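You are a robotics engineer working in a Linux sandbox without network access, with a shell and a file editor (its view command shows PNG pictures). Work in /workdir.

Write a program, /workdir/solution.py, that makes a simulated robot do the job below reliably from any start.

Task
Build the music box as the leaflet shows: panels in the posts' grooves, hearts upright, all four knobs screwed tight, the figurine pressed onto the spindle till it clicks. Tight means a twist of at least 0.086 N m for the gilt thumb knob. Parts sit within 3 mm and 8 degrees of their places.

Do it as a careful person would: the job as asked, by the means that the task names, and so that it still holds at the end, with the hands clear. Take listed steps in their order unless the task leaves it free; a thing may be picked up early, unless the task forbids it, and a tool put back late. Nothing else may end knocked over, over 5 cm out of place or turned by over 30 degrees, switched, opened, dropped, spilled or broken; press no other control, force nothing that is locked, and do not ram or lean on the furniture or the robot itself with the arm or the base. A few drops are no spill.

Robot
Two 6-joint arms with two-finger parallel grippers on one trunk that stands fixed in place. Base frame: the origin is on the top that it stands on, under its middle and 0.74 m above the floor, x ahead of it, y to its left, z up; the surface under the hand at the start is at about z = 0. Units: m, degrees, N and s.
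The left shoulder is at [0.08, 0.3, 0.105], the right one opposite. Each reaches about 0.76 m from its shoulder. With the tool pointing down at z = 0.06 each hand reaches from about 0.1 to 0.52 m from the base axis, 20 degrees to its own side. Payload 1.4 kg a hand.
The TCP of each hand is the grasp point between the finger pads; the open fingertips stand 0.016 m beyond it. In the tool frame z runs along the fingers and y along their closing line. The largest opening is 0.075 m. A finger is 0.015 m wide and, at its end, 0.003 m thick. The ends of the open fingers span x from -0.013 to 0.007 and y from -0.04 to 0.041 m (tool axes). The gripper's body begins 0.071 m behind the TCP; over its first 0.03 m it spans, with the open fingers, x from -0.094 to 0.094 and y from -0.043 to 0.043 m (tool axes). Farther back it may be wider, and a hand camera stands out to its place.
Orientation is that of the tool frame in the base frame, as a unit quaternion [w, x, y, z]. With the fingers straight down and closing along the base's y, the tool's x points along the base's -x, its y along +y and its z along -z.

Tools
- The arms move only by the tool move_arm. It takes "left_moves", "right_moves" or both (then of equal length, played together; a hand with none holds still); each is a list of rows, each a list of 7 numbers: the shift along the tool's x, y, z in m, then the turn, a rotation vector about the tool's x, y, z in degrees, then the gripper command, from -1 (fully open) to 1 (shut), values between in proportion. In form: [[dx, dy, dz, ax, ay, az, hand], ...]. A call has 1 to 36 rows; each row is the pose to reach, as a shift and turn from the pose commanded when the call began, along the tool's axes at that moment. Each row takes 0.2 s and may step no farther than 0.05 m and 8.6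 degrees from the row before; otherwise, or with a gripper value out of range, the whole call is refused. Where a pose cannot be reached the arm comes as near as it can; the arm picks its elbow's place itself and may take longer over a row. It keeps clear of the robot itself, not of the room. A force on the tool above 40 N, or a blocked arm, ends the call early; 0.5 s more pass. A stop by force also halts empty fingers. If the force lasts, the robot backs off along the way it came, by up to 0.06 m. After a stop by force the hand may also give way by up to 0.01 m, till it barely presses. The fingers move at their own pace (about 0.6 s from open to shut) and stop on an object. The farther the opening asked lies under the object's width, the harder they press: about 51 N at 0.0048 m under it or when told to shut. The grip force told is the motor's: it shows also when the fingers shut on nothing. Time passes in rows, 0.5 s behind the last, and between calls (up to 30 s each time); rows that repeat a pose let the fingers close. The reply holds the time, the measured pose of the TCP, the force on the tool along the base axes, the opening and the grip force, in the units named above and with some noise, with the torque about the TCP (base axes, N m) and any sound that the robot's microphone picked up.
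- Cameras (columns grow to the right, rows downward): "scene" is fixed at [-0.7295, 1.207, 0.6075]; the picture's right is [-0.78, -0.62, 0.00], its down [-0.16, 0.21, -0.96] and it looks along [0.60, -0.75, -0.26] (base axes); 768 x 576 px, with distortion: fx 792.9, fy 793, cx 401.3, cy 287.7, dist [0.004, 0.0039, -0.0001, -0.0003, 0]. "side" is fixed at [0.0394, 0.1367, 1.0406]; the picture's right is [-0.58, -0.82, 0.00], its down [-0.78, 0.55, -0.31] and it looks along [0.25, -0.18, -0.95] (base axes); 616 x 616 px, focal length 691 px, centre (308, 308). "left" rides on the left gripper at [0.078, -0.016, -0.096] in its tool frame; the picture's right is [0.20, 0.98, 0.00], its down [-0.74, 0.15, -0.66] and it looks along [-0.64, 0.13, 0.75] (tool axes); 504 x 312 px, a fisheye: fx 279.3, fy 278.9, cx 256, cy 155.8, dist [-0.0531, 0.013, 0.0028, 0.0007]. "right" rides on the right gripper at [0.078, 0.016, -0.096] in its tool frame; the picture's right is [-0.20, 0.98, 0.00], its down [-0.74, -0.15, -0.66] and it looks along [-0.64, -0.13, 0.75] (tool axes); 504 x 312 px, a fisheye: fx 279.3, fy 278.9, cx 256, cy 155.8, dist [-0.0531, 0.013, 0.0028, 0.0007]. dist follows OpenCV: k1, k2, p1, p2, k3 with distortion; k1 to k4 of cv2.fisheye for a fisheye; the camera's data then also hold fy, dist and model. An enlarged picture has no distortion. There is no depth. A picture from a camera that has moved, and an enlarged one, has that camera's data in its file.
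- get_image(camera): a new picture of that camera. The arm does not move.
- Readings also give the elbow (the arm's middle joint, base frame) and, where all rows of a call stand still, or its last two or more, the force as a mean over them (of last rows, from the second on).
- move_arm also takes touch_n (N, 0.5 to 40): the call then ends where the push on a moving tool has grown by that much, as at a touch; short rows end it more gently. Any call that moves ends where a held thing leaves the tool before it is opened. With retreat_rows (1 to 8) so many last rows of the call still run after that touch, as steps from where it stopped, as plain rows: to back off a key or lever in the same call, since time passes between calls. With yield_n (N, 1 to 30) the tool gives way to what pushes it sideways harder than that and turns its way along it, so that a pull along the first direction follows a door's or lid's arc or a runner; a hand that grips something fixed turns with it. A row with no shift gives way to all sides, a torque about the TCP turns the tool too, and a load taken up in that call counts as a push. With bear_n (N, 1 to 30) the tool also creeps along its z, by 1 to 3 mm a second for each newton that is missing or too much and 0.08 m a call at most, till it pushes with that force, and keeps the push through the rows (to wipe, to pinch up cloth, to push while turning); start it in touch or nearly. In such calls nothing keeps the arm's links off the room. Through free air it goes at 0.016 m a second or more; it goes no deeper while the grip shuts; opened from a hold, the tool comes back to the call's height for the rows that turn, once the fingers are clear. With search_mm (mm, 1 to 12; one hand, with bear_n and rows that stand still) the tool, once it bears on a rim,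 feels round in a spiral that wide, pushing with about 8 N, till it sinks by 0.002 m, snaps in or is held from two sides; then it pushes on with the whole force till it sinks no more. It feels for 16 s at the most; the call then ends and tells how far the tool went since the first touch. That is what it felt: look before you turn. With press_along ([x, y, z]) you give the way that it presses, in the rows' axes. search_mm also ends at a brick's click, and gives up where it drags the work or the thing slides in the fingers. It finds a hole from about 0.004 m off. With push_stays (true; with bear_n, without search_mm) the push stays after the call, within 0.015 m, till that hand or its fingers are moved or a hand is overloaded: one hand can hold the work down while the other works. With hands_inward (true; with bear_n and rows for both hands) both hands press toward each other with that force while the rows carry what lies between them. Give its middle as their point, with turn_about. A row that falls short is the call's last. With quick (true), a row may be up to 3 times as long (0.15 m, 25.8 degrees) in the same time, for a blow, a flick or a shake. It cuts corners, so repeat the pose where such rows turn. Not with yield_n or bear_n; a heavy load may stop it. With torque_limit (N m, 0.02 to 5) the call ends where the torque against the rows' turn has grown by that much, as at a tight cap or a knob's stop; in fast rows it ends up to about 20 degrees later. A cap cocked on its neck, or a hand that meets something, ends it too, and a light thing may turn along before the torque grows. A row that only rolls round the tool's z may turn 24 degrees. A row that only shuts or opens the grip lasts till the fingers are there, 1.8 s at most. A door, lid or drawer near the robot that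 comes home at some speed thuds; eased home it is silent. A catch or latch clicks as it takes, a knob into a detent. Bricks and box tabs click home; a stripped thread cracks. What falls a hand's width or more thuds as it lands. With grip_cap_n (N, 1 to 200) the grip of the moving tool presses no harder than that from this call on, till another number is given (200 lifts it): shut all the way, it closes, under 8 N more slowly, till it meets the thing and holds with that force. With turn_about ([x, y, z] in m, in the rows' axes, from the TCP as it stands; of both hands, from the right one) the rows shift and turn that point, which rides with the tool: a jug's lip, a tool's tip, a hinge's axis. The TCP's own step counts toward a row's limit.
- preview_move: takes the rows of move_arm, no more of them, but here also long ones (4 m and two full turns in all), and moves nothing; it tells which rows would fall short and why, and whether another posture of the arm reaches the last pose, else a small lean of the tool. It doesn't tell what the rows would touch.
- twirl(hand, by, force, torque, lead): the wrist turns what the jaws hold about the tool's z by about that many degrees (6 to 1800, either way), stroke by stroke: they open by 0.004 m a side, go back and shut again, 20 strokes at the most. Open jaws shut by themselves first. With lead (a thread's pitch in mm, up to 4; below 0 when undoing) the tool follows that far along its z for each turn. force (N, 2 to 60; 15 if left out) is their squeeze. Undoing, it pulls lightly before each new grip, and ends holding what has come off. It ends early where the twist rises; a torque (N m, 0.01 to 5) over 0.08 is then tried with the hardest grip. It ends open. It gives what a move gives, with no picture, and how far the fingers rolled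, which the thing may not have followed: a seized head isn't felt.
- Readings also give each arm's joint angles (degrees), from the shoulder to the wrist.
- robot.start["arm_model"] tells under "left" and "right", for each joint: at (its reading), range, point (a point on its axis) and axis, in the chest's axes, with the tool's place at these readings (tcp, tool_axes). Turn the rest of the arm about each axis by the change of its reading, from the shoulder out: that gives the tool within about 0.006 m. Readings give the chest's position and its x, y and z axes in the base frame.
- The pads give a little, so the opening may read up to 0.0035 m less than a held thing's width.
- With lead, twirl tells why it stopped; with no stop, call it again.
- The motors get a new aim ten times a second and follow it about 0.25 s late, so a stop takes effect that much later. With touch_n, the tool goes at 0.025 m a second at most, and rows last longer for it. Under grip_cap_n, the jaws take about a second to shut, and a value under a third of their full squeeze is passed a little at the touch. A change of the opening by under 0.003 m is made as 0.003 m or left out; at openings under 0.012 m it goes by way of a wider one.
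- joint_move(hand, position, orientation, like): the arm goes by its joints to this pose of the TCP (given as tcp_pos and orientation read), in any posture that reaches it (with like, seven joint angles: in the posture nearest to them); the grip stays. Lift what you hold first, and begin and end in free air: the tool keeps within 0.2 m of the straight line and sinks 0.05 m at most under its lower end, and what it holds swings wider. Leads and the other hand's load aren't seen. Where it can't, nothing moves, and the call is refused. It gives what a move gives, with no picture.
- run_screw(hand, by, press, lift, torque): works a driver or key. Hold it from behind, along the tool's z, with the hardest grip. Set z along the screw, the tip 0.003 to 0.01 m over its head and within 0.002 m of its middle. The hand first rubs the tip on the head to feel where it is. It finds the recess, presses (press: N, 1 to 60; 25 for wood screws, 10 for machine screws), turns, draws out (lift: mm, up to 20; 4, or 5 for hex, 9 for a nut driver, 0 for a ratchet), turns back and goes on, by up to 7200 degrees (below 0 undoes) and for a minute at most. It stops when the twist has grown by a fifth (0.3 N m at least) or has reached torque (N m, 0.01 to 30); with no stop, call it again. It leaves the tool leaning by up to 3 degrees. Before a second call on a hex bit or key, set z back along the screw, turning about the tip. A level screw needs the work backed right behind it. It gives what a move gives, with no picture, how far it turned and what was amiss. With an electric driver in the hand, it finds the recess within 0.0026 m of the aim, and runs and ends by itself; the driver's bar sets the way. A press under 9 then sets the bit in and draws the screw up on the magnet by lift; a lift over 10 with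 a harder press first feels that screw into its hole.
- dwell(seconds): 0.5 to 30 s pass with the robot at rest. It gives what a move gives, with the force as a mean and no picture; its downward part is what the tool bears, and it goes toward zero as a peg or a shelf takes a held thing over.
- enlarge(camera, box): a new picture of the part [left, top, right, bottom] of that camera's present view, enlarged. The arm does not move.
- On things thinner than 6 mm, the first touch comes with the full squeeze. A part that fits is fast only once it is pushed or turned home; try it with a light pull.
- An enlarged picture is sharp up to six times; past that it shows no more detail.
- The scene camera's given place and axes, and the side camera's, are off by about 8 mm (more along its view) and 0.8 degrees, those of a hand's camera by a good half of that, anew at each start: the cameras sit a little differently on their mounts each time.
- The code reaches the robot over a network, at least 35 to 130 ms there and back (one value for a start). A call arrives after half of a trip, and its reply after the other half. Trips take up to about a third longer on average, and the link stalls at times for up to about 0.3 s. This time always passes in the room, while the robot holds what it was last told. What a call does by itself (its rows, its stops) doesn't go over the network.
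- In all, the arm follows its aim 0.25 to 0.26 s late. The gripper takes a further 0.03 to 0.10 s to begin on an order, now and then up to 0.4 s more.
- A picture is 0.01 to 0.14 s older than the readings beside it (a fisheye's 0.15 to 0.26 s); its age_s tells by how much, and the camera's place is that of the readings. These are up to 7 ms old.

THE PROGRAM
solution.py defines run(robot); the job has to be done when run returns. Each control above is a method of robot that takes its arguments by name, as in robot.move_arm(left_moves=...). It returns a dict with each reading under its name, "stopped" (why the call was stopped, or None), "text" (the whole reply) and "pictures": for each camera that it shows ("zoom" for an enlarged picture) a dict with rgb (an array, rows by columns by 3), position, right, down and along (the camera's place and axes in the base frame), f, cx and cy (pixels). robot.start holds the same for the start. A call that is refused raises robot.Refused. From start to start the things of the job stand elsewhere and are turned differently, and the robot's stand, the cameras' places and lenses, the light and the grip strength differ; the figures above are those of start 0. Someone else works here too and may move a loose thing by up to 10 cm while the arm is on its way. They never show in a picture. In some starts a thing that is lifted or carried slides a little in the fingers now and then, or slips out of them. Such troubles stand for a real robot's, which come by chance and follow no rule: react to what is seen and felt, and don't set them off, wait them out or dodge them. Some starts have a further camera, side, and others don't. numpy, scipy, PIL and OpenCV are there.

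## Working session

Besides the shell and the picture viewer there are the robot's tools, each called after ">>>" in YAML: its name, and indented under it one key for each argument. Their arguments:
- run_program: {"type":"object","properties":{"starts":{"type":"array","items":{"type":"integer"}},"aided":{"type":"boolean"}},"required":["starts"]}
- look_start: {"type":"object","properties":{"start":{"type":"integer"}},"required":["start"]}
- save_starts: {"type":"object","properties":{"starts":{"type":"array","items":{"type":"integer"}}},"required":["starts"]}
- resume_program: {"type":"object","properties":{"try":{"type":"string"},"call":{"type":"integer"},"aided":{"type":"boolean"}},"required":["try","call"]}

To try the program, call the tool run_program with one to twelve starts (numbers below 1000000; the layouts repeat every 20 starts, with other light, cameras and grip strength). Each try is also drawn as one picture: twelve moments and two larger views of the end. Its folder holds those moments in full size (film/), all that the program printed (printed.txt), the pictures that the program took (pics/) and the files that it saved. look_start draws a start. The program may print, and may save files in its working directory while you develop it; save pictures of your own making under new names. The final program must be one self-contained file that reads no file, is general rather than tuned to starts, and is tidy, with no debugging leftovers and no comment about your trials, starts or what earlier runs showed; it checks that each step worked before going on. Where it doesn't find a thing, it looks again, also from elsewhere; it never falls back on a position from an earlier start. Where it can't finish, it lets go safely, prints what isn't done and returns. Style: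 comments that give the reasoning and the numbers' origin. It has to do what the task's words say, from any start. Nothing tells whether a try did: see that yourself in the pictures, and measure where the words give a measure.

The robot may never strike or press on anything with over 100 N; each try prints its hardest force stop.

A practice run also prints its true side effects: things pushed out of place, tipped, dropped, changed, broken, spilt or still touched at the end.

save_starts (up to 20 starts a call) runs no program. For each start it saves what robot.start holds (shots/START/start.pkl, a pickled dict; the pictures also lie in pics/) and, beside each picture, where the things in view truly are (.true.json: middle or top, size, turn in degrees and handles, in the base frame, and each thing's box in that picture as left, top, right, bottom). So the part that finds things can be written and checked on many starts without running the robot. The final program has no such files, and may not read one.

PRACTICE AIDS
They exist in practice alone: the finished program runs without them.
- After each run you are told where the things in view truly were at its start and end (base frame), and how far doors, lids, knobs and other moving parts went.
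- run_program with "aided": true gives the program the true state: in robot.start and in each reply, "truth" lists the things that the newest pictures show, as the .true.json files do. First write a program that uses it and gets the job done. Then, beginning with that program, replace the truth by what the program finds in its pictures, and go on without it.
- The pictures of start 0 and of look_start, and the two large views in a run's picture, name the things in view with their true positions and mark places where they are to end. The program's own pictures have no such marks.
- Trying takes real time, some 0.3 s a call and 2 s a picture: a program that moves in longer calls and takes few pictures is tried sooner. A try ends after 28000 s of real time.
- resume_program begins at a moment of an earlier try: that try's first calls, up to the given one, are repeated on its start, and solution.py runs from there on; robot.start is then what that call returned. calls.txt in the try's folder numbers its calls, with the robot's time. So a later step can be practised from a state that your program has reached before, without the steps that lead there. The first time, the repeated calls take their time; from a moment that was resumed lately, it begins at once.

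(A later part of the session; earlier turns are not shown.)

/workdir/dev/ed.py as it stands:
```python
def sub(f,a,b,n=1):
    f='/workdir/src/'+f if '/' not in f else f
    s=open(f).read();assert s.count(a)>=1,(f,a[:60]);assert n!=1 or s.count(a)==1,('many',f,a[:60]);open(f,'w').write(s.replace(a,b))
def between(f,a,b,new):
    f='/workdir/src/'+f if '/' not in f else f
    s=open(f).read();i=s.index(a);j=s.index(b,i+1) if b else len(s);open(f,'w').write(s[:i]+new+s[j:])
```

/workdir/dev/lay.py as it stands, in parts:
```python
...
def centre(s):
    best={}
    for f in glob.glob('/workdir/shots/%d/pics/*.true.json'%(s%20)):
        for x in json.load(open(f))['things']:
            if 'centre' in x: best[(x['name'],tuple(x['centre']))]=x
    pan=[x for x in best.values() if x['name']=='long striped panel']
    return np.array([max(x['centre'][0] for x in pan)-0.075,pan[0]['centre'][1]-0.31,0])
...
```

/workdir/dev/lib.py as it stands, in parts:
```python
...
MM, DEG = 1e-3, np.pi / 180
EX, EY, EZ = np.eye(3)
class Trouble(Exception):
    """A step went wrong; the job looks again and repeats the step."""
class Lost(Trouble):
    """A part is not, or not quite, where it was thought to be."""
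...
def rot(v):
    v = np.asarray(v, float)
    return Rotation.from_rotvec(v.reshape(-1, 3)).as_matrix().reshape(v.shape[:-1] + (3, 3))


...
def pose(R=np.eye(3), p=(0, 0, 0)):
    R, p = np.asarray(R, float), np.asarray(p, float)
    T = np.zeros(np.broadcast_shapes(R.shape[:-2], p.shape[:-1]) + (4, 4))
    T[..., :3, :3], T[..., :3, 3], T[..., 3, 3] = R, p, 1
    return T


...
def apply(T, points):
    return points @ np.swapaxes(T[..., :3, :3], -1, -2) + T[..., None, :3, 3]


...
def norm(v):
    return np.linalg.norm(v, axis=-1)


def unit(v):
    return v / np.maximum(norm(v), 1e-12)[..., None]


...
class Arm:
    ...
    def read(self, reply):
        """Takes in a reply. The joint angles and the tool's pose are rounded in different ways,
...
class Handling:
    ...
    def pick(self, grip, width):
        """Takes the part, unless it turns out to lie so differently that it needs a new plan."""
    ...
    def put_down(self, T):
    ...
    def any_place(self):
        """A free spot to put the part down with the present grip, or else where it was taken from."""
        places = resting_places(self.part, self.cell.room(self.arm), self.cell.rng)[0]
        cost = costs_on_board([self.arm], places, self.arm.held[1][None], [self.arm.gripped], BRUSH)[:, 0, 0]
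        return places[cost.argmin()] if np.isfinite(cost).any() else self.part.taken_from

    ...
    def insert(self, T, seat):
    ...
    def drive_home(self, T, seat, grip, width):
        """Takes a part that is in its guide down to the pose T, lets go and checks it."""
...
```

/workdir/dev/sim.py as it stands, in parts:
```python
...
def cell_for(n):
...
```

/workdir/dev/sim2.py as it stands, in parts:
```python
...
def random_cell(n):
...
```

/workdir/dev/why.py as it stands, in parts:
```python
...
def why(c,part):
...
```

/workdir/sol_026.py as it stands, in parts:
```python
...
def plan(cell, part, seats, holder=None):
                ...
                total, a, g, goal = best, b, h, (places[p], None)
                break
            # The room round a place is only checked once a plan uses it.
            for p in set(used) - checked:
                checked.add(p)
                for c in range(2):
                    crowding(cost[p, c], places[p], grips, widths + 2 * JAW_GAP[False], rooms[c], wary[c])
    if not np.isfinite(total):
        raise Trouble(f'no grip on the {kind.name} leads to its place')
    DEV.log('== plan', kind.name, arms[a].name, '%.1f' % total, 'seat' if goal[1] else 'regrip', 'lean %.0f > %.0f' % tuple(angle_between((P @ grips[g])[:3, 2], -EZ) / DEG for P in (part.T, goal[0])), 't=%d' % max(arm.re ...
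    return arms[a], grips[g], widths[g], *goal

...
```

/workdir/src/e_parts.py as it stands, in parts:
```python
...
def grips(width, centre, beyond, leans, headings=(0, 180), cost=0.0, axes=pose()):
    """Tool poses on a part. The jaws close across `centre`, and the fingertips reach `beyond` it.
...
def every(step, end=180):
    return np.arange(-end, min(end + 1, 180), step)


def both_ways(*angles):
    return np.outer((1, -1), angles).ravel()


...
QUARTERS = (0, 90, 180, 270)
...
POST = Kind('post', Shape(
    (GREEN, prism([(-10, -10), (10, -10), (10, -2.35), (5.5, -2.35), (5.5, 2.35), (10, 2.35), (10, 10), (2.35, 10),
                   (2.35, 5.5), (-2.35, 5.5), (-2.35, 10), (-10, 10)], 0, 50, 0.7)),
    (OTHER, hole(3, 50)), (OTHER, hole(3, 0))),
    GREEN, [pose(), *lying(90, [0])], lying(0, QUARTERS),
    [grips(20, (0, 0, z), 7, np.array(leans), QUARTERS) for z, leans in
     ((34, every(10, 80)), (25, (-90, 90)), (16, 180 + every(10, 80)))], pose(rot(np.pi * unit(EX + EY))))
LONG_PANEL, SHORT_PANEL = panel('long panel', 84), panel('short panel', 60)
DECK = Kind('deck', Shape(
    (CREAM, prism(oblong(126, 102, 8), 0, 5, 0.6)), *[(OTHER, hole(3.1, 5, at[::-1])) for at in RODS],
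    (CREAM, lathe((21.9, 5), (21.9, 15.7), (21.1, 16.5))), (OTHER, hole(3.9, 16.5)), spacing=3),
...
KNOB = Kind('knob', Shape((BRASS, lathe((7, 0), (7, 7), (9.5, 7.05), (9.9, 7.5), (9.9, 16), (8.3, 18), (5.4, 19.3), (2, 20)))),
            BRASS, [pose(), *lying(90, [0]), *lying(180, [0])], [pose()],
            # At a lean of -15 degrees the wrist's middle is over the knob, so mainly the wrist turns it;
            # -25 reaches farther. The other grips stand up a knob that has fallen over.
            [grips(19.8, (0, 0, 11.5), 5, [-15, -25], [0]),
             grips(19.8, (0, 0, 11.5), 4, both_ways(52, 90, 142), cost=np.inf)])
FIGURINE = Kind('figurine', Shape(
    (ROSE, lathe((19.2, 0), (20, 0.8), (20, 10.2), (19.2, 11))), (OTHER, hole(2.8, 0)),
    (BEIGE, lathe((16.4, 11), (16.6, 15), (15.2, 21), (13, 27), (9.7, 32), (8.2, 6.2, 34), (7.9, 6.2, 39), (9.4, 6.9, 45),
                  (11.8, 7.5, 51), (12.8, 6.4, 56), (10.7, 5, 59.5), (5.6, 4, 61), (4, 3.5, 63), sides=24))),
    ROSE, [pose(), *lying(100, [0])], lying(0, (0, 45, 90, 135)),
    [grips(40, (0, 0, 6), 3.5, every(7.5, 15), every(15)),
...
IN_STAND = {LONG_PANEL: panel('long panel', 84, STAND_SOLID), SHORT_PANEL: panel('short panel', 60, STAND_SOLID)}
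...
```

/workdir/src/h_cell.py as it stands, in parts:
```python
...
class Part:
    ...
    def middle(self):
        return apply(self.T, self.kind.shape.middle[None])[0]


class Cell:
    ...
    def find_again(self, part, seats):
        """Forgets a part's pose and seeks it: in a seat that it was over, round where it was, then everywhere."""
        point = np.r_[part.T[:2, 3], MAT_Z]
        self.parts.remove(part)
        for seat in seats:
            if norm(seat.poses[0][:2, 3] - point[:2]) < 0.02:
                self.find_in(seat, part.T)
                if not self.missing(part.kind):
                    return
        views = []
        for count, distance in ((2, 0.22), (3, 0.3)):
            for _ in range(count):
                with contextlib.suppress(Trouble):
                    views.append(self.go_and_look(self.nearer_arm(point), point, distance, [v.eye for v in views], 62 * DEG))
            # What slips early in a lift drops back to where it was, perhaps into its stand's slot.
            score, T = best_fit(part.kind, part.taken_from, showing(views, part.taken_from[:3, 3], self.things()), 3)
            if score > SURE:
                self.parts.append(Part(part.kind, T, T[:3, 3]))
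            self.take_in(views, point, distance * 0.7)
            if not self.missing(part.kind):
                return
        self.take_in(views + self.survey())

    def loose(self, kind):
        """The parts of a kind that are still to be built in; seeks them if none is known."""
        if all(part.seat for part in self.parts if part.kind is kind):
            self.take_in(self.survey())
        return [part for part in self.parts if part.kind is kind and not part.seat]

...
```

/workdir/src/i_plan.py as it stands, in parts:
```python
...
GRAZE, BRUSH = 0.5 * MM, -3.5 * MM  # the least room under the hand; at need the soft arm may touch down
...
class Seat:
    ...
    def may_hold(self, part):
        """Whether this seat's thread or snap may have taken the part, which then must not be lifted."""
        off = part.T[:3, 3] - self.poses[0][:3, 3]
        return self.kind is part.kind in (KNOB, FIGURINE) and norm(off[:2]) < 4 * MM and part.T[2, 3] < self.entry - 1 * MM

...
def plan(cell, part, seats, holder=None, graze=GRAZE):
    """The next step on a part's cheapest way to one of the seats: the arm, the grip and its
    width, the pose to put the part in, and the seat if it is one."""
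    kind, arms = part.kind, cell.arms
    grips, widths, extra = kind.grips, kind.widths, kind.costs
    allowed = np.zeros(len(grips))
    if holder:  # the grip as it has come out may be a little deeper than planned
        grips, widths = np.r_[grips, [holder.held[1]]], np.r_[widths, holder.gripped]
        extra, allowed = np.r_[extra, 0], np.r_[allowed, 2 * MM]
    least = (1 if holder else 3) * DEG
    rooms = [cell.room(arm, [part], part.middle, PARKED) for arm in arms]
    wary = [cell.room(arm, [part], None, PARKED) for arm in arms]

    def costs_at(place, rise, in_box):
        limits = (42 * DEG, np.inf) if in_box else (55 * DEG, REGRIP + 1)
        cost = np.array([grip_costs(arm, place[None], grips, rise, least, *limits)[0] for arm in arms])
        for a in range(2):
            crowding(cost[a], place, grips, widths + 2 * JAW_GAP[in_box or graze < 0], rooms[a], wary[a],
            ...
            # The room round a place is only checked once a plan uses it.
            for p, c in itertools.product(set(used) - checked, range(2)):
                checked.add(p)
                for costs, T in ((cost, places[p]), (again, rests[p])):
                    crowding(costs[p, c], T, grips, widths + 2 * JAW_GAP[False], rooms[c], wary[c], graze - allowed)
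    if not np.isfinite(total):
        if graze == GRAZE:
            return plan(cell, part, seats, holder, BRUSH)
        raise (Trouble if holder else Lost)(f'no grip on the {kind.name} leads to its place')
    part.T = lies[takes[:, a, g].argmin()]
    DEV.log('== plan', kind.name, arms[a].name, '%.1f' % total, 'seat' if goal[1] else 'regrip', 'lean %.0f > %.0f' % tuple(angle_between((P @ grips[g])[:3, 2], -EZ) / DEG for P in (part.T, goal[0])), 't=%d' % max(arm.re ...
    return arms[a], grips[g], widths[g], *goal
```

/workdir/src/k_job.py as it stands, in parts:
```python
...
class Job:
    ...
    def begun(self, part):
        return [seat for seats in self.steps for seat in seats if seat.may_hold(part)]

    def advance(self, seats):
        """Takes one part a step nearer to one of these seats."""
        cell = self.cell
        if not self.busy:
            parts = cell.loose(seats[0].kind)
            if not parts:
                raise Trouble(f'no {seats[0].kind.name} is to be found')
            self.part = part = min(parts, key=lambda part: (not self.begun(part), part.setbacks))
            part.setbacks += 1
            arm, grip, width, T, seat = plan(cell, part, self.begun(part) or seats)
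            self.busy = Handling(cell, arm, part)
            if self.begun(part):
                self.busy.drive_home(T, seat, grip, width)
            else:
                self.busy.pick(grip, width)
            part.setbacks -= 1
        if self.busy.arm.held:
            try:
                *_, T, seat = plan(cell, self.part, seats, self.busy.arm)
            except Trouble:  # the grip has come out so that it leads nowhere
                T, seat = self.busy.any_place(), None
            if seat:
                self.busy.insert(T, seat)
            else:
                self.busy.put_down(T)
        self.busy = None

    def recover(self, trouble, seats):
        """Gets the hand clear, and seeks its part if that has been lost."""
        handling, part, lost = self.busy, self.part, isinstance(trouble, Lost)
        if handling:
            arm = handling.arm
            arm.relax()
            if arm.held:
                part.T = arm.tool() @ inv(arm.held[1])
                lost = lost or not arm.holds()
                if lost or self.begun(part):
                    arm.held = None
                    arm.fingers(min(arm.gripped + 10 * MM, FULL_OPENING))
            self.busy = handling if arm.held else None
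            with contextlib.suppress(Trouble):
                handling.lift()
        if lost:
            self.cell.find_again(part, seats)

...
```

```bash
cd /workdir && cat > /tmp/e1.py <<'E'
import sys
sys.path.insert(0,'dev')
from ed import *
sub('e_parts.py','''    [grips(20, (0, 0, z), 7, np.array(leans), QUARTERS) for z, leans in
     ((34, every(10, 80)), (25, (-90, 90)), (16, 180 + every(10, 80)))], pose(rot(np.pi * unit(EX + EY))))''',
'''    [grips(20, (0, 0, z), 7, np.array(leans), QUARTERS) for z, leans in
     ((34, every(10, 80)), (25, (-90, 90)), (16, 180 + every(10, 80)))]
    # One that lies close to the board's edge, or to another part, is first fetched by its very end.
    + [grips(20, (0, 0, z), 3, both_ways(60, 75, 90, 105, 120), QUARTERS, np.inf) for z in (5, 45)],
    pose(rot(np.pi * unit(EX + EY))))''')
sub('i_plan.py','''    least = (1 if holder else 3) * DEG''','''    least = (3 if graze == GRAZE and not holder else 1) * DEG''')
sub('h_cell.py','''            if norm(seat.poses[0][:2, 3] - point[:2]) < 0.02:''','''            if seat.kind is part.kind and norm(seat.poses[0][:2, 3] - point[:2]) < 0.02:''')
sub('i_plan.py','''        return self.kind is part.kind in (KNOB, FIGURINE) and norm(off[:2]) < 4 * MM and part.T[2, 3] < self.entry - 1 * MM''',
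'''        on_it = part.kind is self.kind and norm(off[:2]) < 4 * MM and part.T[2, 3] < self.entry - 1 * MM
        return on_it and self.kind in (KNOB, FIGURINE)''')
s=open('src/k_job.py').read()
a=s.index('    def advance(self, seats):');b=s.index('    def recover(')
s=s[:a]+'''    def first_step(self, part):
        """The plan for a loose part. Where it has none, a neighbour that may be in the hand's way is
        taken first. Panels stay, since they are safe only in their stands."""
        neighbours = [other for other in self.cell.parts if other is not part and not other.seat
                      and other.kind not in IN_STAND and norm(other.middle - part.middle) < 0.1]
        for each in [part, *sorted(neighbours, key=lambda other: norm(other.middle - part.middle))]:
            free = [seat for seats in self.steps for seat in seats if seat.kind is each.kind and not seat.part]
            with contextlib.suppress(Trouble):
                return each, *plan(self.cell, each, self.begun(each) or free)
        raise Lost(f'no grip on the {part.kind.name} leads to its place')

    def advance(self, seats):
        """Takes one part a step nearer to one of these seats."""
        cell, kind = self.cell, seats[0].kind
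        if not self.busy:
            parts = cell.loose(kind)
            if not parts:
                raise Trouble(f'no {kind.name} is to be found')
            self.part = wanted = min(parts, key=lambda part: (not self.begun(part), part.setbacks))
            wanted.setbacks += 1
            self.part, arm, grip, width, T, seat = self.first_step(wanted)
            self.busy = Handling(cell, arm, self.part)
            if self.begun(self.part):
                self.busy.drive_home(T, seat, grip, width)
            else:
                self.busy.pick(grip, width)
            wanted.setbacks -= 1
        if self.busy.arm.held:
            T = seat = None
            if self.part.kind is kind:
                with contextlib.suppress(Trouble):  # the grip may have come out so that it leads nowhere
                    *_, T, seat = plan(cell, self.part, seats, self.busy.arm)
            if seat:
                self.busy.insert(T, seat)
            else:
                self.busy.put_down(self.busy.any_place() if T is None else T)
        self.busy = None

'''+s[b:]
open('src/k_job.py','w').write(s)
sub('i_plan.py','''        raise (Trouble if holder else Lost)(f'no grip on the {kind.name} leads to its place')''','''        raise Trouble(f'no grip on the {kind.name} leads to its place')''')
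E
python3 /tmp/e1.py && python3 build.py && cd dev && cat > real.py <<'E'
from sim import *
for n in range(20):
    c=cell_for(n)
    print(n,(centre(n)[:2]/MM).round(),[(p.kind.name[0],(p.middle[:2]/MM).round().tolist(),int(min(norm(p.middle[:2]-a.x[:2]) for a in c.arms)/MM),p.T[:3,2].round(1).tolist()) for p in c.parts if min(norm(p.middle[:2]-a.x[:2]) for a in c.arms)<.19 or (p.kind is POST and p.middle[0]<-.15)])
E
python3 real.py; (python3 sim2.py 135 136 p; python3 sim2.py 146 147 p) & python3 sim2.py 123 124 m; wait
```

```text
0 [345. -70.] [('p', [-187.0, -3.0], 247, [0.0, 0.0, 1.0]), ('p', [-193.0, 40.0], 285, [0.0, 0.0, 1.0]), ('s', [-105.0, 310.0], 189, [0.0, 0.0, 1.0])]
1 [345.  30.] [('p', [-152.0, -27.0], 325, [0.0, 0.0, 1.0]), ('s', [-105.0, 310.0], 184, [0.0, 0.0, 1.0])]
2 [295. -70.] [('p', [-152.0, 8.0], 252, [0.0, 0.0, 1.0]), ('s', [-105.0, 310.0], 143, [0.0, 0.0, 1.0]), ('k', [-75.0, -150.0], 178, [0.0, 0.0, 1.0]), ('k', [-75.0, -205.0], 161, [0.0, 0.0, 1.0]), ('k', [-75.0, -260.0], 162, [0.0, 0.0, 1.0]), ('k', [-75.0, -315.0], 181, [0.0, 0.0, 1.0])]
3 [345. -70.] [('p', [-177.0, 186.0], 213, [0.0, 0.0, 1.0]), ('s', [-105.0, 310.0], 189, [0.0, 0.0, 1.0])]
4 [345. -70.] [('p', [-178.0, 49.0], 298, [0.9, -0.0, 0.5]), ('s', [-105.0, 310.0], 189, [0.0, 0.0, 1.0])]
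5 [345. -70.] [('p', [-209.0, 98.0], 282, [-1.0, 0.1, 0.0]), ('s', [-105.0, 310.0], 189, [0.0, 0.0, 1.0])]
6 [345.  30.] [('p', [-211.0, 160.0], 132, [-1.0, -0.1, 0.0]), ('s', [-105.0, 310.0], 184, [0.0, 0.0, 1.0])]
7 [ 345. -170.] []
8 [345. -70.] [('p', [-158.0, 77.0], 319, [0.0, 0.0, 1.0]), ('s', [-105.0, 310.0], 189, [0.0, 0.0, 1.0])]
9 [345. -70.] [('p', [-178.0, -44.0], 214, [0.0, 0.0, 1.0]), ('p', [-200.0, 113.0], 270, [0.0, 0.0, 1.0]), ('s', [-105.0, 310.0], 189, [0.0, 0.0, 1.0])]
10 [345. -70.] [('p', [-201.0, -85.0], 167, [-0.8, -0.6, 0.0]), ('s', [-105.0, 310.0], 189, [0.0, 0.0, 1.0])]
11 [295. -70.] [('s', [-105.0, 310.0], 143, [0.0, 0.0, 1.0]), ('k', [-75.0, -150.0], 178, [0.0, 0.0, 1.0]), ('k', [-75.0, -205.0], 161, [0.0, 0.0, 1.0]), ('k', [-75.0, -260.0], 162, [0.0, 0.0, 1.0]), ('k', [-75.0, -315.0], 181, [0.0, 0.0, 1.0])]
12 [345.  30.] [('s', [-105.0, 310.0], 184, [0.0, 0.0, 1.0])]
13 [ 345. -120.] [('p', [-183.0, 168.0], 271, [0.0, 0.0, 1.0])]
14 [ 345. -120.] [('p', [-194.0, 188.0], 249, [0.0, 0.0, 1.0])]
15 [ 295. -170.] [('k', [-75.0, -150.0], 161, [0.0, 0.0, 1.0]), ('k', [-75.0, -205.0], 176, [0.0, 0.0, 1.0])]
16 [345. -20.] [('p', [-192.0, 176.0], 171, [-1.0, -0.1, 0.0]), ('s', [-105.0, 310.0], 180, [0.0, 0.0, 1.0])]
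17 [ 295. -120.] [('p', [-210.0, -37.0], 145, [-1.0, -0.1, 0.0]), ('s', [-105.0, 310.0], 170, [0.0, 0.0, 1.0]), ('k', [-75.0, -150.0], 162, [0.0, 0.0, 1.0]), ('k', [-75.0, -205.0], 161, [0.0, 0.0, 1.0]), ('k', [-75.0, -260.0], 178, [0.0, 0.0, 1.0])]
18 [345.  30.] [('p', [-176.0, -65.0], 286, [0.0, 0.0, 1.0]), ('s', [-105.0, 310.0], 184, [0.0, 0.0, 1.0])]
19 [295.  30.] [('p', [-188.0, 38.0], 236, [0.0, 0.0, 1.0]), ('p', [-151.0, -73.0], 270, [0.0, 0.0, 1.0]), ('s', [-105.0, 310.0], 136, [0.0, 0.0, 1.0]), ('k', [-75.0, -260.0], 174, [0.0, 0.0, 1.0]), ('k', [-75.0, -315.0], 160, [0.0, 0.0, 1.0])]
135 [295.0, -170.0]  |p(-186,186 ax [-0.5, 0.8, 0.0]) FAIL |p(-186,186 ax [-0.5, 0.8, 0.0]) FAIL |p(-186,186 ax [-0.5, 0.8, 0.0]) FAIL |p(-186,186 ax [-0.5, 0.8, 0.0]) FAIL 5s
146 [345.0, 30.0]  |p(-192,199 ax [-0.9, 0.5, 0.0]) FAIL |p(-192,199 ax [-0.9, 0.5, 0.0]) FAIL |p(-192,199 ax [-0.9, 0.5, 0.0]) FAIL |p(-192,199 ax [-0.9, 0.5, 0.0]) FAIL 5s
```

```bash
cd /workdir && grep -n "def first_step" -A12 src/k_job.py && cd dev && cat > why2.py <<'E'
from why import *
for n,k,xy in [(135,POST,(-186,186))]:
    c=random_cell(n);part=min([p for p in c.parts if p.kind is k],key=lambda p:norm(p.middle[:2]/MM-xy))
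    print(n,k.name,(part.middle/MM).round(),part.T[:3,2].round(2),(apply(part.T,part.kind.shape.corners)[:,0].max()/MM))
    why(c,part)
E
python3 why2.py
```

```text
24:    def first_step(self, part):
25-        """The plan for a loose part. Where it has none, a neighbour that may be in the hand's way is
26-        taken first. Panels stay, since they are safe only in their stands."""
27-        neighbours = [other for other in self.cell.parts if other is not part and not other.seat
28-                      and other.kind not in IN_STAND and norm(other.middle - part.middle) < 0.1]
29-        for each in [part, *sorted(neighbours, key=lambda other: norm(other.middle - part.middle))]:
30-            free = [seat for seats in self.steps for seat in seats if seat.kind is each.kind and not seat.part]
31-            with contextlib.suppress(Trouble):
32-                return each, *plan(self.cell, each, self.begun(each) or free)
33-        raise Lost(f'no grip on the {part.kind.name} leads to its place')
34-
35-    def advance(self, seats):
36-        """Takes one part a step nearer to one of these seats."""
135 post [-186.  186.   10.] [-0.6  0.8  0. ] -164.74038245757797
  right base [-245. -130.] dist 321
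    g108 lean 20 slack 47 above 40 clear -10.1 q [ 75.   7. 121.  41.  74. -44.] self 120
    g162 lean 15 slack 42 above 35 clear -12.5 q [ 76.   8. 118.  46.  78. -45.] self 116
    g163 lean 30 slack 46 above 46 clear -14.7 q [ 68.   1. 129.  35.  65. -49.] self 112
    g202 lean 15 slack 42 above 35 clear -24.8 q [ 81.  13. 111.  46.  79. -40.] self 132
    g217 lean 15 slack -10 above -10 clear -24.8 q [ 69.   5. 128.  41.  77. 128.] self 95
    g109 lean 10 slack 39 above 32 clear -24.8 q [ 79.  13. 113.  49.  82. -42.] self 121
  left base [-213.  469.] dist 284
    g217 lean 15 slack 25 above 19 clear -24.8 q [ 79.  25. 101.  63.  82.  18.] self 85
    g127 lean 10 slack 28 above 22 clear -24.8 q [78. 26. 98. 60. 84. 18.] self 101
    g177 lean 15 slack 21 above 15 clear -26.6 q [77. 32. 89. 67. 82. 16.] self 97
    g216 lean 0 slack 40 above 33 clear -29.0 q [ 82.  11. 115.  48.  87.  22.] self 88
    g176 lean 0 slack 37 above 31 clear -29.0 q [ 79.  18. 105.  51.  87.  19.] self 110
    g128 lean 20 slack 18 above 12 clear -29.3 q [77. 35. 88. 70. 81. 15.] self 89
```

```bash
cd /workdir && cat > /tmp/e2.py <<'E'
import sys
sys.path.insert(0,'dev')
from ed import *
sub('e_parts.py','''     ((34, every(10, 80)), (25, (-90, 90)), (16, 180 + every(10, 80)))]
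    # One that lies close to the board's edge, or to another part, is first fetched by its very end.
    + [grips(20, (0, 0, z), 3, both_ways(60, 75, 90, 105, 120), QUARTERS, np.inf) for z in (5, 45)],
    pose(rot(np.pi * unit(EX + EY))))''','''     ((34, every(10, 80)), (25, (-90, 90)), (16, 180 + every(10, 80)))], pose(rot(np.pi * unit(EX + EY))))''')
E
python3 /tmp/e2.py; cat src/b_view.py src/d_shape.py
```

```text
# ---------------------------------------------------------------------------------------------
# The readings are degrees off, but the project board carries a 10 mm grid from which a picture
# tells its camera's place to about 0.1 mm. So the world frame is the board's: the origin lies on
# the table under the board's middle (where the plinth is fixed), x points away from the robot.

MAT_Z = 18 * MM
MAT_HALF = np.array([160, 420]) * MM
PITCH = 10 * MM
# How boldly each grid line is printed (0 to 9), from -150 to 150 mm in x and from -410 to 410 mm
# in y. The pattern tells the lines apart.
BOLDNESS = [np.array([int(c) for c in text], float) for text in (
    '9555595555955559555595555955559',
    '29695295863947749378492685925868147680367812588214783147840368412595214852138631387')]


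def sample(image, uv, mode=cv2.INTER_LINEAR):
    """The image's values at pixel positions of any shape; zero outside."""
    flat = np.clip(uv.reshape(-1, 2), -9, 4000).astype(np.float32)
    padded = np.pad(flat, ((0, 1024 - len(flat) % 1024), (0, 0))).reshape(-1, 1024, 2)
    values = cv2.remap(image, padded, None, mode).reshape((-1,) + image.shape[2:])
    return values[:len(flat)].reshape(uv.shape[:-1] + image.shape[2:])


class View:
    """An undistorted picture and its camera's pose T in the world (z along the view)."""

    def __init__(self, picture, T):
        self.rgb = np.ascontiguousarray(picture['rgb'][..., :3], np.uint8)
        self.f = picture['f']
        self.centre = np.array([picture['cx'], picture['cy']]) - 0.5
        self.size = np.array(self.rgb.shape[1::-1])
        self.T = T
        self.information = self.tints = self.clear = None
        self.soft = cv2.GaussianBlur(self.rgb.astype(np.float32), (0, 0), 0.8)
        r, g, b = np.moveaxis(self.soft + 4, -1, 0)
        self.blue = ((b > 1.1 * r) & (b > 1.03 * g) & (b > 35)).astype(np.uint8)
        self.board_colour = np.log(np.median(self.soft[self.blue > 0], 0) + 2) if self.blue.any() else None
        self.light = np.log(self.rgb[..., :2].astype(np.float32).sum(2) + 10)
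        self.slope = [cv2.Sobel(self.soft, -1, 1 - k, k, scale=1 / 8) for k in (0, 1)]
        # An edge counts from about 2 % of the brightness per pixel; grid lines and shadows on
        # the board do not count.
        self.gain = (1 - cv2.erode(self.blue, np.ones((3, 3), np.uint8))) / (0.02 * norm(self.soft) + 1.5)

    @property
    def eye(self):
        return self.T[:3, 3]

    def project(self, points):
        local = (points - self.eye) @ self.T[:3, :3]
        return local[..., :2] / np.maximum(local[..., 2:], 1e-4) * self.f + self.centre

    def inside(self, uv, border=2):
        return ((uv >= border) & (uv <= self.size - 1 - border)).all(-1)

    def rays(self, uv):
        """Directions through pixels, in the camera's axes."""
        return np.concatenate([(uv - self.centre) / self.f, np.ones(uv.shape[:-1] + (1,))], -1)

    def on_level(self, uv, z):
        d = self.rays(np.asarray(uv, float)) @ self.T[:3, :3].T
        return self.eye + d * ((z - self.eye[2]) / np.minimum(d[..., 2:], -1e-3))


def grid_points(view):
    """Points on thin bright lines in the blue: rays, normals of their lines' planes, weights."""
    g = cv2.GaussianBlur(view.light, (0, 0), 1.1 if view.f < 650 else 1.8)
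    d1, d2 = np.float32([[-0.5, 0, 0.5]]), np.float32([[1, -2, 1]])
    gx, gy, xx, yy = (cv2.filter2D(g, -1, k) for k in (d1, d1.T, d2, d2.T))
    xy = cv2.filter2D(gx, -1, d1.T)
    root = np.hypot(xx - yy, 2 * xy)
    across, along = (xx + yy - root) / 2, (xx + yy + root) / 2
    angle = 0.5 * np.arctan2(2 * xy, xx - yy) + np.pi / 2
    n = np.stack([np.cos(angle), np.sin(angle)], -1)
    to_crest = n * (-(gx * n[..., 0] + gy * n[..., 1]) / np.minimum(across, -1e-9))[..., None]
    mask = cv2.erode(view.blue, np.ones((5, 5), np.uint8), borderValue=0) > 0
    mask &= (across < (-0.004 if view.f < 650 else -0.002)) & (abs(along) < -0.4 * across)
    mask &= (abs(to_crest) < 0.55).all(-1)
    rays = view.rays(np.argwhere(mask)[:, ::-1] + to_crest[mask].astype(float))
    tangents = np.c_[-n[mask][:, 1], n[mask][:, 0], np.zeros(len(rays))]
    return rays, unit(np.cross(rays, tangents)), np.minimum(-across[mask], 0.04).astype(float)


def line_axes(planes, R):
    """Per point: the world axis that is constant along its line, and the misfit of that."""
    tilt = abs(planes @ R.T)[:, :2]
    return tilt.argmax(1), tilt.min(1)


def grid_rotation(view, rays, planes, weight):
    """The camera's rotation that makes the lines run along x and y."""
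    R = view.T[:3, :3]
    for scale in (0.25, 0.15, 0.1, 0.07, 0.05, 0.035, 0.025):
        run = np.eye(3)[1 - line_axes(planes, R)[0]]
        e, J = (planes @ R.T * run).sum(1), np.cross(planes @ R.T, run)
        w = weight / (1 + (e / scale) ** 2) ** 2
        R = rot(-np.linalg.solve(J.T @ (J * w[:, None]) + 1e-4 * np.eye(3), J.T @ (w * e))) @ R
    # One pixel's direction is biased by a degree or two; connected pieces of line are not.
    axis, misfit = line_axes(planes, R)
    pixel = np.round(rays[:, :2] * view.f + view.centre).astype(int)
    piece = np.zeros(len(rays), int)
    for a in (0, 1):
        mine = (axis == a) & (misfit < 0.12)
        image = np.zeros(view.blue.shape, np.uint8)
        image[pixel[mine, 1], pixel[mine, 0]] = 1
        piece[mine] = 2 * cv2.connectedComponents(image)[1][pixel[mine, 1], pixel[mine, 0]] + a
    keep = (piece > 0) & (np.bincount(piece)[piece] >= 6)
    rays, across, weight, piece = unit(rays[keep]), np.eye(3)[axis[keep]], weight[keep], piece[keep]

    def mean(x):
        return (np.bincount(piece, x) / np.maximum(np.bincount(piece), 1))[piece]

    for _ in range(6 if keep.sum() > 100 else 0):
        d = rays @ R.T
        a, z = (d * across).sum(1), -d[:, 2]
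        J = np.cross(d, (across * z[:, None] + EZ * a[:, None]) / (a * a + z * z)[:, None])
        terms = np.stack([t - mean(t) for t in (np.arctan2(a, z), *J.T)], 1)
        terms *= np.hypot(a, z)[:, None] * view.f
        e, J = terms[:, 0], terms[:, 1:]
        w = weight / (1 + mean(e * e) / 0.2 ** 2) ** 2
        R = rot(-np.linalg.solve(J.T @ (J * w[:, None]) + np.eye(3), J.T @ (w * e))) @ R
    return R


def grid_position(view, R, rays, planes, weight):
    """The camera's height from the lines' spacing, and its x and y up to whole squares."""
    axis, misfit = line_axes(planes, R)
    d = rays @ R.T
    slope = d[:, :2] / np.maximum(-d[:, 2:], 1e-3)
    w = weight * (misfit < 0.12) * np.exp(-norm(slope - np.median(slope, 0)) ** 2 / 0.18)
    heights = (view.eye[2] - MAT_Z) * np.linspace(0.8, 1.2, 161)
    waves = [np.exp(2j * np.pi / PITCH * np.outer(heights, slope[axis == a, a])) @ w[axis == a]
             for a in (0, 1)]
    best = (abs(waves[0]) + abs(waves[1])).argmax()
    phase = -np.angle([waves[0][best], waves[1][best]]) / (2 * np.pi) * PITCH
    return np.r_[phase + np.round((view.eye[:2] - phase) / PITCH) * PITCH, heights[best] + MAT_Z]


def grid_refine(view, T, rays, planes, weight):
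    """Fits the camera to the nearest grid lines. Gives the pose and its information matrix, or
    None where the lines do not fit."""
    axis, misfit = line_axes(planes, T[:3, :3])
    keep = (misfit < 0.12) & ((unit(rays) @ T[2, :3]) < -0.35)
    if keep.sum() < 300:
        return None
    rays, across, weight = rays[keep], np.eye(3)[axis[keep]], weight[keep]
    weight = weight / weight.mean()
    off_middle = norm(unit(rays) - unit(np.median(rays, 0)))
    start, stay = T, np.diag(spread(4 * MM, 1 * DEG) ** -2.0)
    for reach, scale in ((0.25, 2.5), (0.3, 1.5), (0.4, 1), (0.6, 0.6), (3, 0.4), (3, 0.3), (3, 0.3)):
        d, height = rays @ T[:3, :3].T, T[2, 3] - MAT_Z
        a, own = (d * across).sum(1), across @ T[:3, 3]
        line = np.round((own - height * a / d[:, 2]) / PITCH) * PITCH
        n = across * height + EZ * (line - own)[:, None]
        # Residuals in units of 1/350 rad (a pixel of a wide picture), whatever the zoom.
        to_pixels = 350 / norm((n @ T[:3, :3])[:, :2])
        e = (n * d).sum(1) * to_pixels
        J = np.c_[-across[:, :2] * d[:, 2:], a, np.cross(d, n)] * to_pixels[:, None]
        w = weight / (1 + (e / scale) ** 2) ** 2 * np.exp(-(off_middle / reach) ** 2 / 2)
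        # Neighbouring points share their errors: about a hundred count as one with 0.3 px.
        H = J.T @ (J * w[:, None]) / 9
        T = nudged(T, -np.linalg.solve(H + stay, J.T @ (w * e) / 9 + stay @ gap(start, T)))
    good = abs(e) < 0.5
    enough = min(good @ across[:, 0], good @ across[:, 1]) > 80
    return (T, H) if enough and np.average(good, weights=weight) > 0.65 else None


def grid_squares(view, T, doubt):
    """Shifts T by the whole squares that best suit the lines' boldness, the board's outline and
    the expected place, which is good to about `doubt`."""
    expected, view.T = view.T, T
    shifts = np.arange(-25, 26)
    lines = np.arange(-70, 71)
    clean = cv2.erode(view.blue, np.ones((3, 3), np.uint8))
    score = []
    for a in (0, 1):
        points = np.zeros((len(lines), len(lines), 7, 3)) + MAT_Z
        points[..., a] = lines[:, None, None] * PITCH + np.array([-4, -3, -0.8, 0, 0.8, 3, 4]) * MM
        points[..., 1 - a] = (lines[:, None] + 0.5) * PITCH
        uv = view.project(points)
        ok = sample(clean, uv, cv2.INTER_NEAREST).all(2) & (norm(uv[:, :, 0] - uv[:, :, -1]) > 7)
        contrast = sample(view.light, uv) @ np.array([-3, -3, 4, 4, 4, -3, -3])
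        seen = np.flatnonzero(ok.sum(1) >= 3)
        bold = np.array([np.median(contrast[i, ok[i]]) for i in seen])
        pattern = np.pad(BOLDNESS[a], 100)
        s = -0.5 * ((T[a, 3] + shifts * PITCH - expected[a, 3]) / doubt) ** 2
        for k, shift in enumerate(shifts if len(seen) >= 5 else ()):
            printed = pattern[lines[seen] + shift + len(pattern) // 2]
            likeness = unit(bold - bold.mean()) @ unit(printed - printed.mean())
            s[k] -= min(len(seen), 16) / 2 * np.log(1.05 - max(likeness, 0) ** 2)
        # Blue beyond the board's edge, or none shortly before it, speaks against a shift.
        points[..., a] += PITCH / 2
        uv = view.project(points[:, :, 3])
        blue = sample(view.blue, uv, cv2.INTER_NEAREST).sum(1) >= 3
        on_board = abs((lines + 0.5 + shifts[:, None]) * PITCH) < MAT_HALF[a]
        near_blue = view.inside(uv)[:, sample(clean, uv, cv2.INTER_NEAREST).any(0)].sum(1) >= 6
        score.append(s - 2.0 * (~on_board @ (1.0 * blue)) - 1.0 * (on_board @ (1.0 * (near_blue & ~blue))))
    view.T = expected
    return moved(T, [shifts[s.argmax()] * PITCH for s in score] + [0])


def locate(view, doubt):
    """Replaces the view's expected camera pose by the measured one, if the grid is seen well."""
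    points = grid_points(view)
    if len(points[0]) < 400:
        return False
    found = grid_refine(view, view.T, *points) if doubt < 2 * MM else None
    if found is None:
        R = grid_rotation(view, *points)
        found = grid_refine(view, pose(R, grid_position(view, R, *points)), *points)
        if found is None:
            return False
        found = grid_squares(view, found[0], max(doubt, 3 * MM)), found[1]
    if norm(found[0][:3, 3] - view.eye) > 4 * doubt + 4 * MM:
        return False
    view.T, view.information = found
    return True


# ---------------------------------------------------------------------------------------------
# Shapes. A solid is a stack of rings (in mm) with a colour; a shape is a few solids.

GREEN, BRASS, CREAM, BEIGE, PINK, ROSE, RED, DARK, OTHER = range(9)


def oblong(x, y, corner=0.0):
    """A rectangle's outline with rounded corners, anticlockwise."""
    a = (np.arange(4)[:, None] + np.linspace(0, 1, 6 if corner else 1)) * np.pi / 2
    middles = np.array([[1, 1], [-1, 1], [-1, -1], [1, -1]]) * (x / 2 - corner, y / 2 - corner)
    return (middles[:, None] + corner * np.stack([np.cos(a), np.sin(a)], -1)).reshape(-1, 2)


def prism(outline, low, high, chamfer=0.0, at=(0, 0)):
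    outline = np.asarray(outline, float)
    n = unit(np.roll(outline, -1, 0) - outline) @ np.array([[0, -1], [1, 0]])
    before = np.roll(n, 1, 0)
    inner = outline - chamfer * (n + before) / (1 + (n * before).sum(1, keepdims=True))
    layers = [(inner, low), (outline, low + chamfer), (outline, high - chamfer), (inner, high)]
    return np.array([np.c_[ring + at, np.full(len(ring), z)] for ring, z in layers[::1 if chamfer else 3]])


def lathe(*profile, at=(0, 0), sides=32):
    """A round solid from (radius, z) or (radius along x, radius along y, z), bottom first."""
    a = np.arange(sides) * 2 * np.pi / sides
    return np.array([np.c_[p[0] * np.cos(a) + at[0], p[-2] * np.sin(a) + at[1], np.full(sides, p[-1])]
                     for p in profile])


def hole(radius, z, at=(0, 0)):
    """A hole's mouth, as a flat disc just clear of the face that it lies in."""
    return lathe((radius, z - 0.03), (radius, z + 0.03), at=at, sides=16)


class Shape:
    """Faces for hiding, points on edges for fitting, and points on faces for colour and room."""

    def __init__(self, *solids, spacing=2.0):
        self.solids = [rings * MM for _, rings in solids]
        faces, edges = [], []
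        for (colour, _), rings in zip(solids, self.solids):
            ends = [np.broadcast_to(r.mean(0), r[None].shape) for r in (rings[0], rings[-1])]
            a = np.concatenate([ends[0], rings, ends[1]])
            b = np.roll(a, -1, 1)
            quads = np.stack([a[:-1], b[:-1], b[1:], a[1:]], 2)
            n = np.cross(quads[:, :, 2] - quads[:, :, 0], quads[:, :, 3] - quads[:, :, 1])
            n[[0, -1]] = n[[0, -1]].sum(1, keepdims=True)
            n = unit(n)
            faces.append((quads.reshape(-1, 4, 3), n.reshape(-1, 3), np.full(n.size // 3, colour)))
            edges.append(np.stack([a[1:-1], b[1:-1], n[:-1], n[1:]], 2).reshape(-1, 4, 3))
            edges.append(np.stack([a[1:-2], a[2:-1], n[1:-1], np.roll(n, 1, 1)[1:-1]], 2).reshape(-1, 4, 3))
        self.quads, self.normals, colours = (np.concatenate(part) for part in zip(*faces))
        self.corners = np.concatenate([rings.reshape(-1, 3) for rings in self.solids])
        self.middle = (self.corners.min(0) + self.corners.max(0)) / 2
        self.radius = norm(self.corners - self.middle).max()

        edges = np.concatenate(edges)
        edges = edges[norm(edges[:, 1] - edges[:, 0]) > 0.2 * MM]
        count = np.ceil(norm(edges[:, 1] - edges[:, 0]) / (spacing * MM)).astype(int)
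        share = np.concatenate([(np.arange(c) + 0.5) / c for c in count])[:, None]
        start, end, self.left, self.right = np.moveaxis(np.repeat(edges, count, 0), 1, 0)
        self.edge, self.run = start + share * (end - start), (end - start) / np.repeat(count, count)[:, None]
        self.sharp = (self.left * self.right).sum(1) < np.cos(40 * DEG)

        bend = np.cumsum(norm(self.run) * norm(self.left - self.right))
        self.outer = np.searchsorted(bend, (np.arange(70) + 0.5) / 70 * bend[-1])  # likely on the outline

        # Evenly by area, at low-discrepancy places within the faces.
        q = self.quads
        area = np.cumsum(norm(np.cross(q[:, 2] - q[:, 0], q[:, 3] - q[:, 1])))
        k = np.arange(400) + 0.5
        face = np.searchsorted(area, k * 0.6180340 % 1 * area[-1])
        s, t = (k * 0.7548777 % 1)[:, None], (k * 0.5698403 % 1)[:, None]
        q = q[face]
        t = np.where(norm(q[:, 1:2] - q[:, :1]) < 1e-9, t ** 0.5, t)
        t = np.where(norm(q[:, 3:] - q[:, 2:3]) < 1e-9, t ** 2, t)
        self.skin = (1 - t) * ((1 - s) * q[:, 0] + s * q[:, 1]) + t * ((1 - s) * q[:, 3] + s * q[:, 2])
        self.skin_normal, self.skin_colour = self.normals[face], colours[face]

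    def hides(self, T, eye, points, slack=0.4 * MM):
        """Which world points this shape, at pose T, hides from the eye."""
        back = inv(T)
        eye, points = apply(back, eye[None])[0], apply(back, points)
        rays, to_middle = points - eye, self.middle - eye
        length = norm(rays)
        near = (norm(np.cross(rays, to_middle)) < self.radius * length) & (length > norm(to_middle) - self.radius)
        hidden = np.zeros(len(points), bool)
        if near.any():
            quads = self.quads - eye
            offset = (quads[:, 0] * self.normals).sum(1)
            quads, normals, offset = quads[offset < 0], self.normals[offset < 0], offset[offset < 0]
            rays = rays[near].astype(np.float32)
            behind = rays @ normals.T.astype(np.float32) < offset - slack
            for k in range(4):
                behind &= rays @ np.cross(quads[:, k], quads[:, k - 1]).T.astype(np.float32) >= 0
            hidden[near] = behind.any(1)
        return hidden


def unhidden(view, points, things):
    """Which points the view shows, given (shape, pose) pairs that may stand in the way."""
    shown = view.inside(view.project(points), 3)
    for shape, T in things:
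        shown[shown] = ~shape.hides(T, view.eye, points[shown])
    return shown


def edge_matches(view, shape, T, others, reach):
    """For the edge points that the view shows: their places on the shape, their weights, the
    lines' normals in the picture, and the picture's edges within `reach` across each line."""
    to_eye = apply(inv(T), view.eye[None])[0] - shape.edge
    left, right = (shape.left * to_eye).sum(1) > 0, (shape.right * to_eye).sum(1) > 0
    # Outlines count fully; creases may show no contrast, and count less.
    kind = (left != right) + 0.4 * (left & right & shape.sharp)
    index = np.flatnonzero(kind)
    index = index[unhidden(view, apply(T, shape.edge[index]), [(shape, T), *others])]
    uv = view.project(apply(T, shape.edge[index]))
    run = view.project(apply(T, shape.edge[index] + shape.run[index])) - uv
    along = unit(run)
    across = along @ np.array([[0, 1], [-1, 0]])
    scale = view.f / max(norm(apply(T, shape.middle[None])[0] - view.eye), 0.05)
    half = int(np.clip(reach * scale + 3, 4, 45))
    steps = np.arange(-half - 1, half + 2)
    line = uv[:, None] + across[:, None] * steps[:, None]
    gx, gy = sample(view.slope[0], line), sample(view.slope[1], line)
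    normal = norm(gx * across[:, None, :1] + gy * across[:, None, 1:])
    skew = norm(gx * along[:, None, :1] + gy * along[:, None, 1:])
    a, b, c = normal[:, :-2], normal[:, 1:-1], normal[:, 2:]
    place = steps[1:-1] + np.clip(0.5 * (c - a) / np.maximum(2 * b - a - c, 1e-6), -0.5, 0.5)
    strength = np.maximum(b - 1.5 * skew[:, 1:-1], 0) * (b >= a) * (b > c) * sample(view.gain, line[:, 1:-1])
    place += (uv * across).sum(1, keepdims=True)
    return shape.edge[index], kind[index] * norm(run), across, place, strength ** 2 / (1 + strength ** 2), scale


def fit(shape, T, views, doubt, reach=None):
    """Moves a shape till its edges lie on the edges in the views, each given with the things that
    may hide it there. `doubt` is the covariance of the prior pose, about the shape's middle.
    Gives the pose and the share of the shown edges that were found."""
    centred = pose(p=shape.middle)
    prior = T = T @ centred
    stay = np.linalg.inv(doubt)
    reach = reach or 2 * np.sqrt(np.diag(doubt)[:3].max())
    for width in np.geomspace(max(reach, 0.6 * MM), 0.5 * MM, 2 + int(np.log2(max(reach / MM, 1)))):
        matches = [edge_matches(view, shape, T @ inv(centred), others, 1.5 * width) for view, others in views]
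        for blur in width * np.array([0.6, 0.5, 0.4, 0.3]):
            H, pull, found, shown = stay.copy(), stay @ gap(T, prior), 0, 0
            for (view, _), (points, weight, across, place, strength, scale) in zip(views, matches):
                world = apply(T, points - shape.middle)
                uv, depth = view.project(world), (world - view.eye) @ view.T[:3, 2]
                off = place - (uv * across).sum(1, keepdims=True)
                sigma = max(blur * scale, 0.7)
                likely = strength * np.exp(-0.5 * (off / sigma) ** 2)
                total = likely.sum(1)
                sure = total / (total + 0.15)
                plane = np.c_[across * view.f, -((uv - view.centre) * across).sum(1)] @ view.T[:3, :3].T
                J = np.c_[plane, np.cross(world - T[:3, 3], plane)] / depth[:, None]
                # Some 12 pixels of edge count as one measurement; the model is good to 0.15 mm.
                w = weight * sure / 12 / (0.5 * sigma ** 2 + (0.15 * MM * scale) ** 2)
                H += J.T @ (J * w[:, None])
                pull += J.T @ (w * (likely * off).sum(1) / np.maximum(total, 1e-9))
                near = strength * np.exp(-0.5 * (off / max(0.3 * MM * scale, 0.9)) ** 2)
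                found, shown = found + weight @ near.max(1), shown + weight.sum()
            T = nudged(T, np.linalg.solve(H, pull))
    return T @ inv(centred), found / (shown + 20)
```

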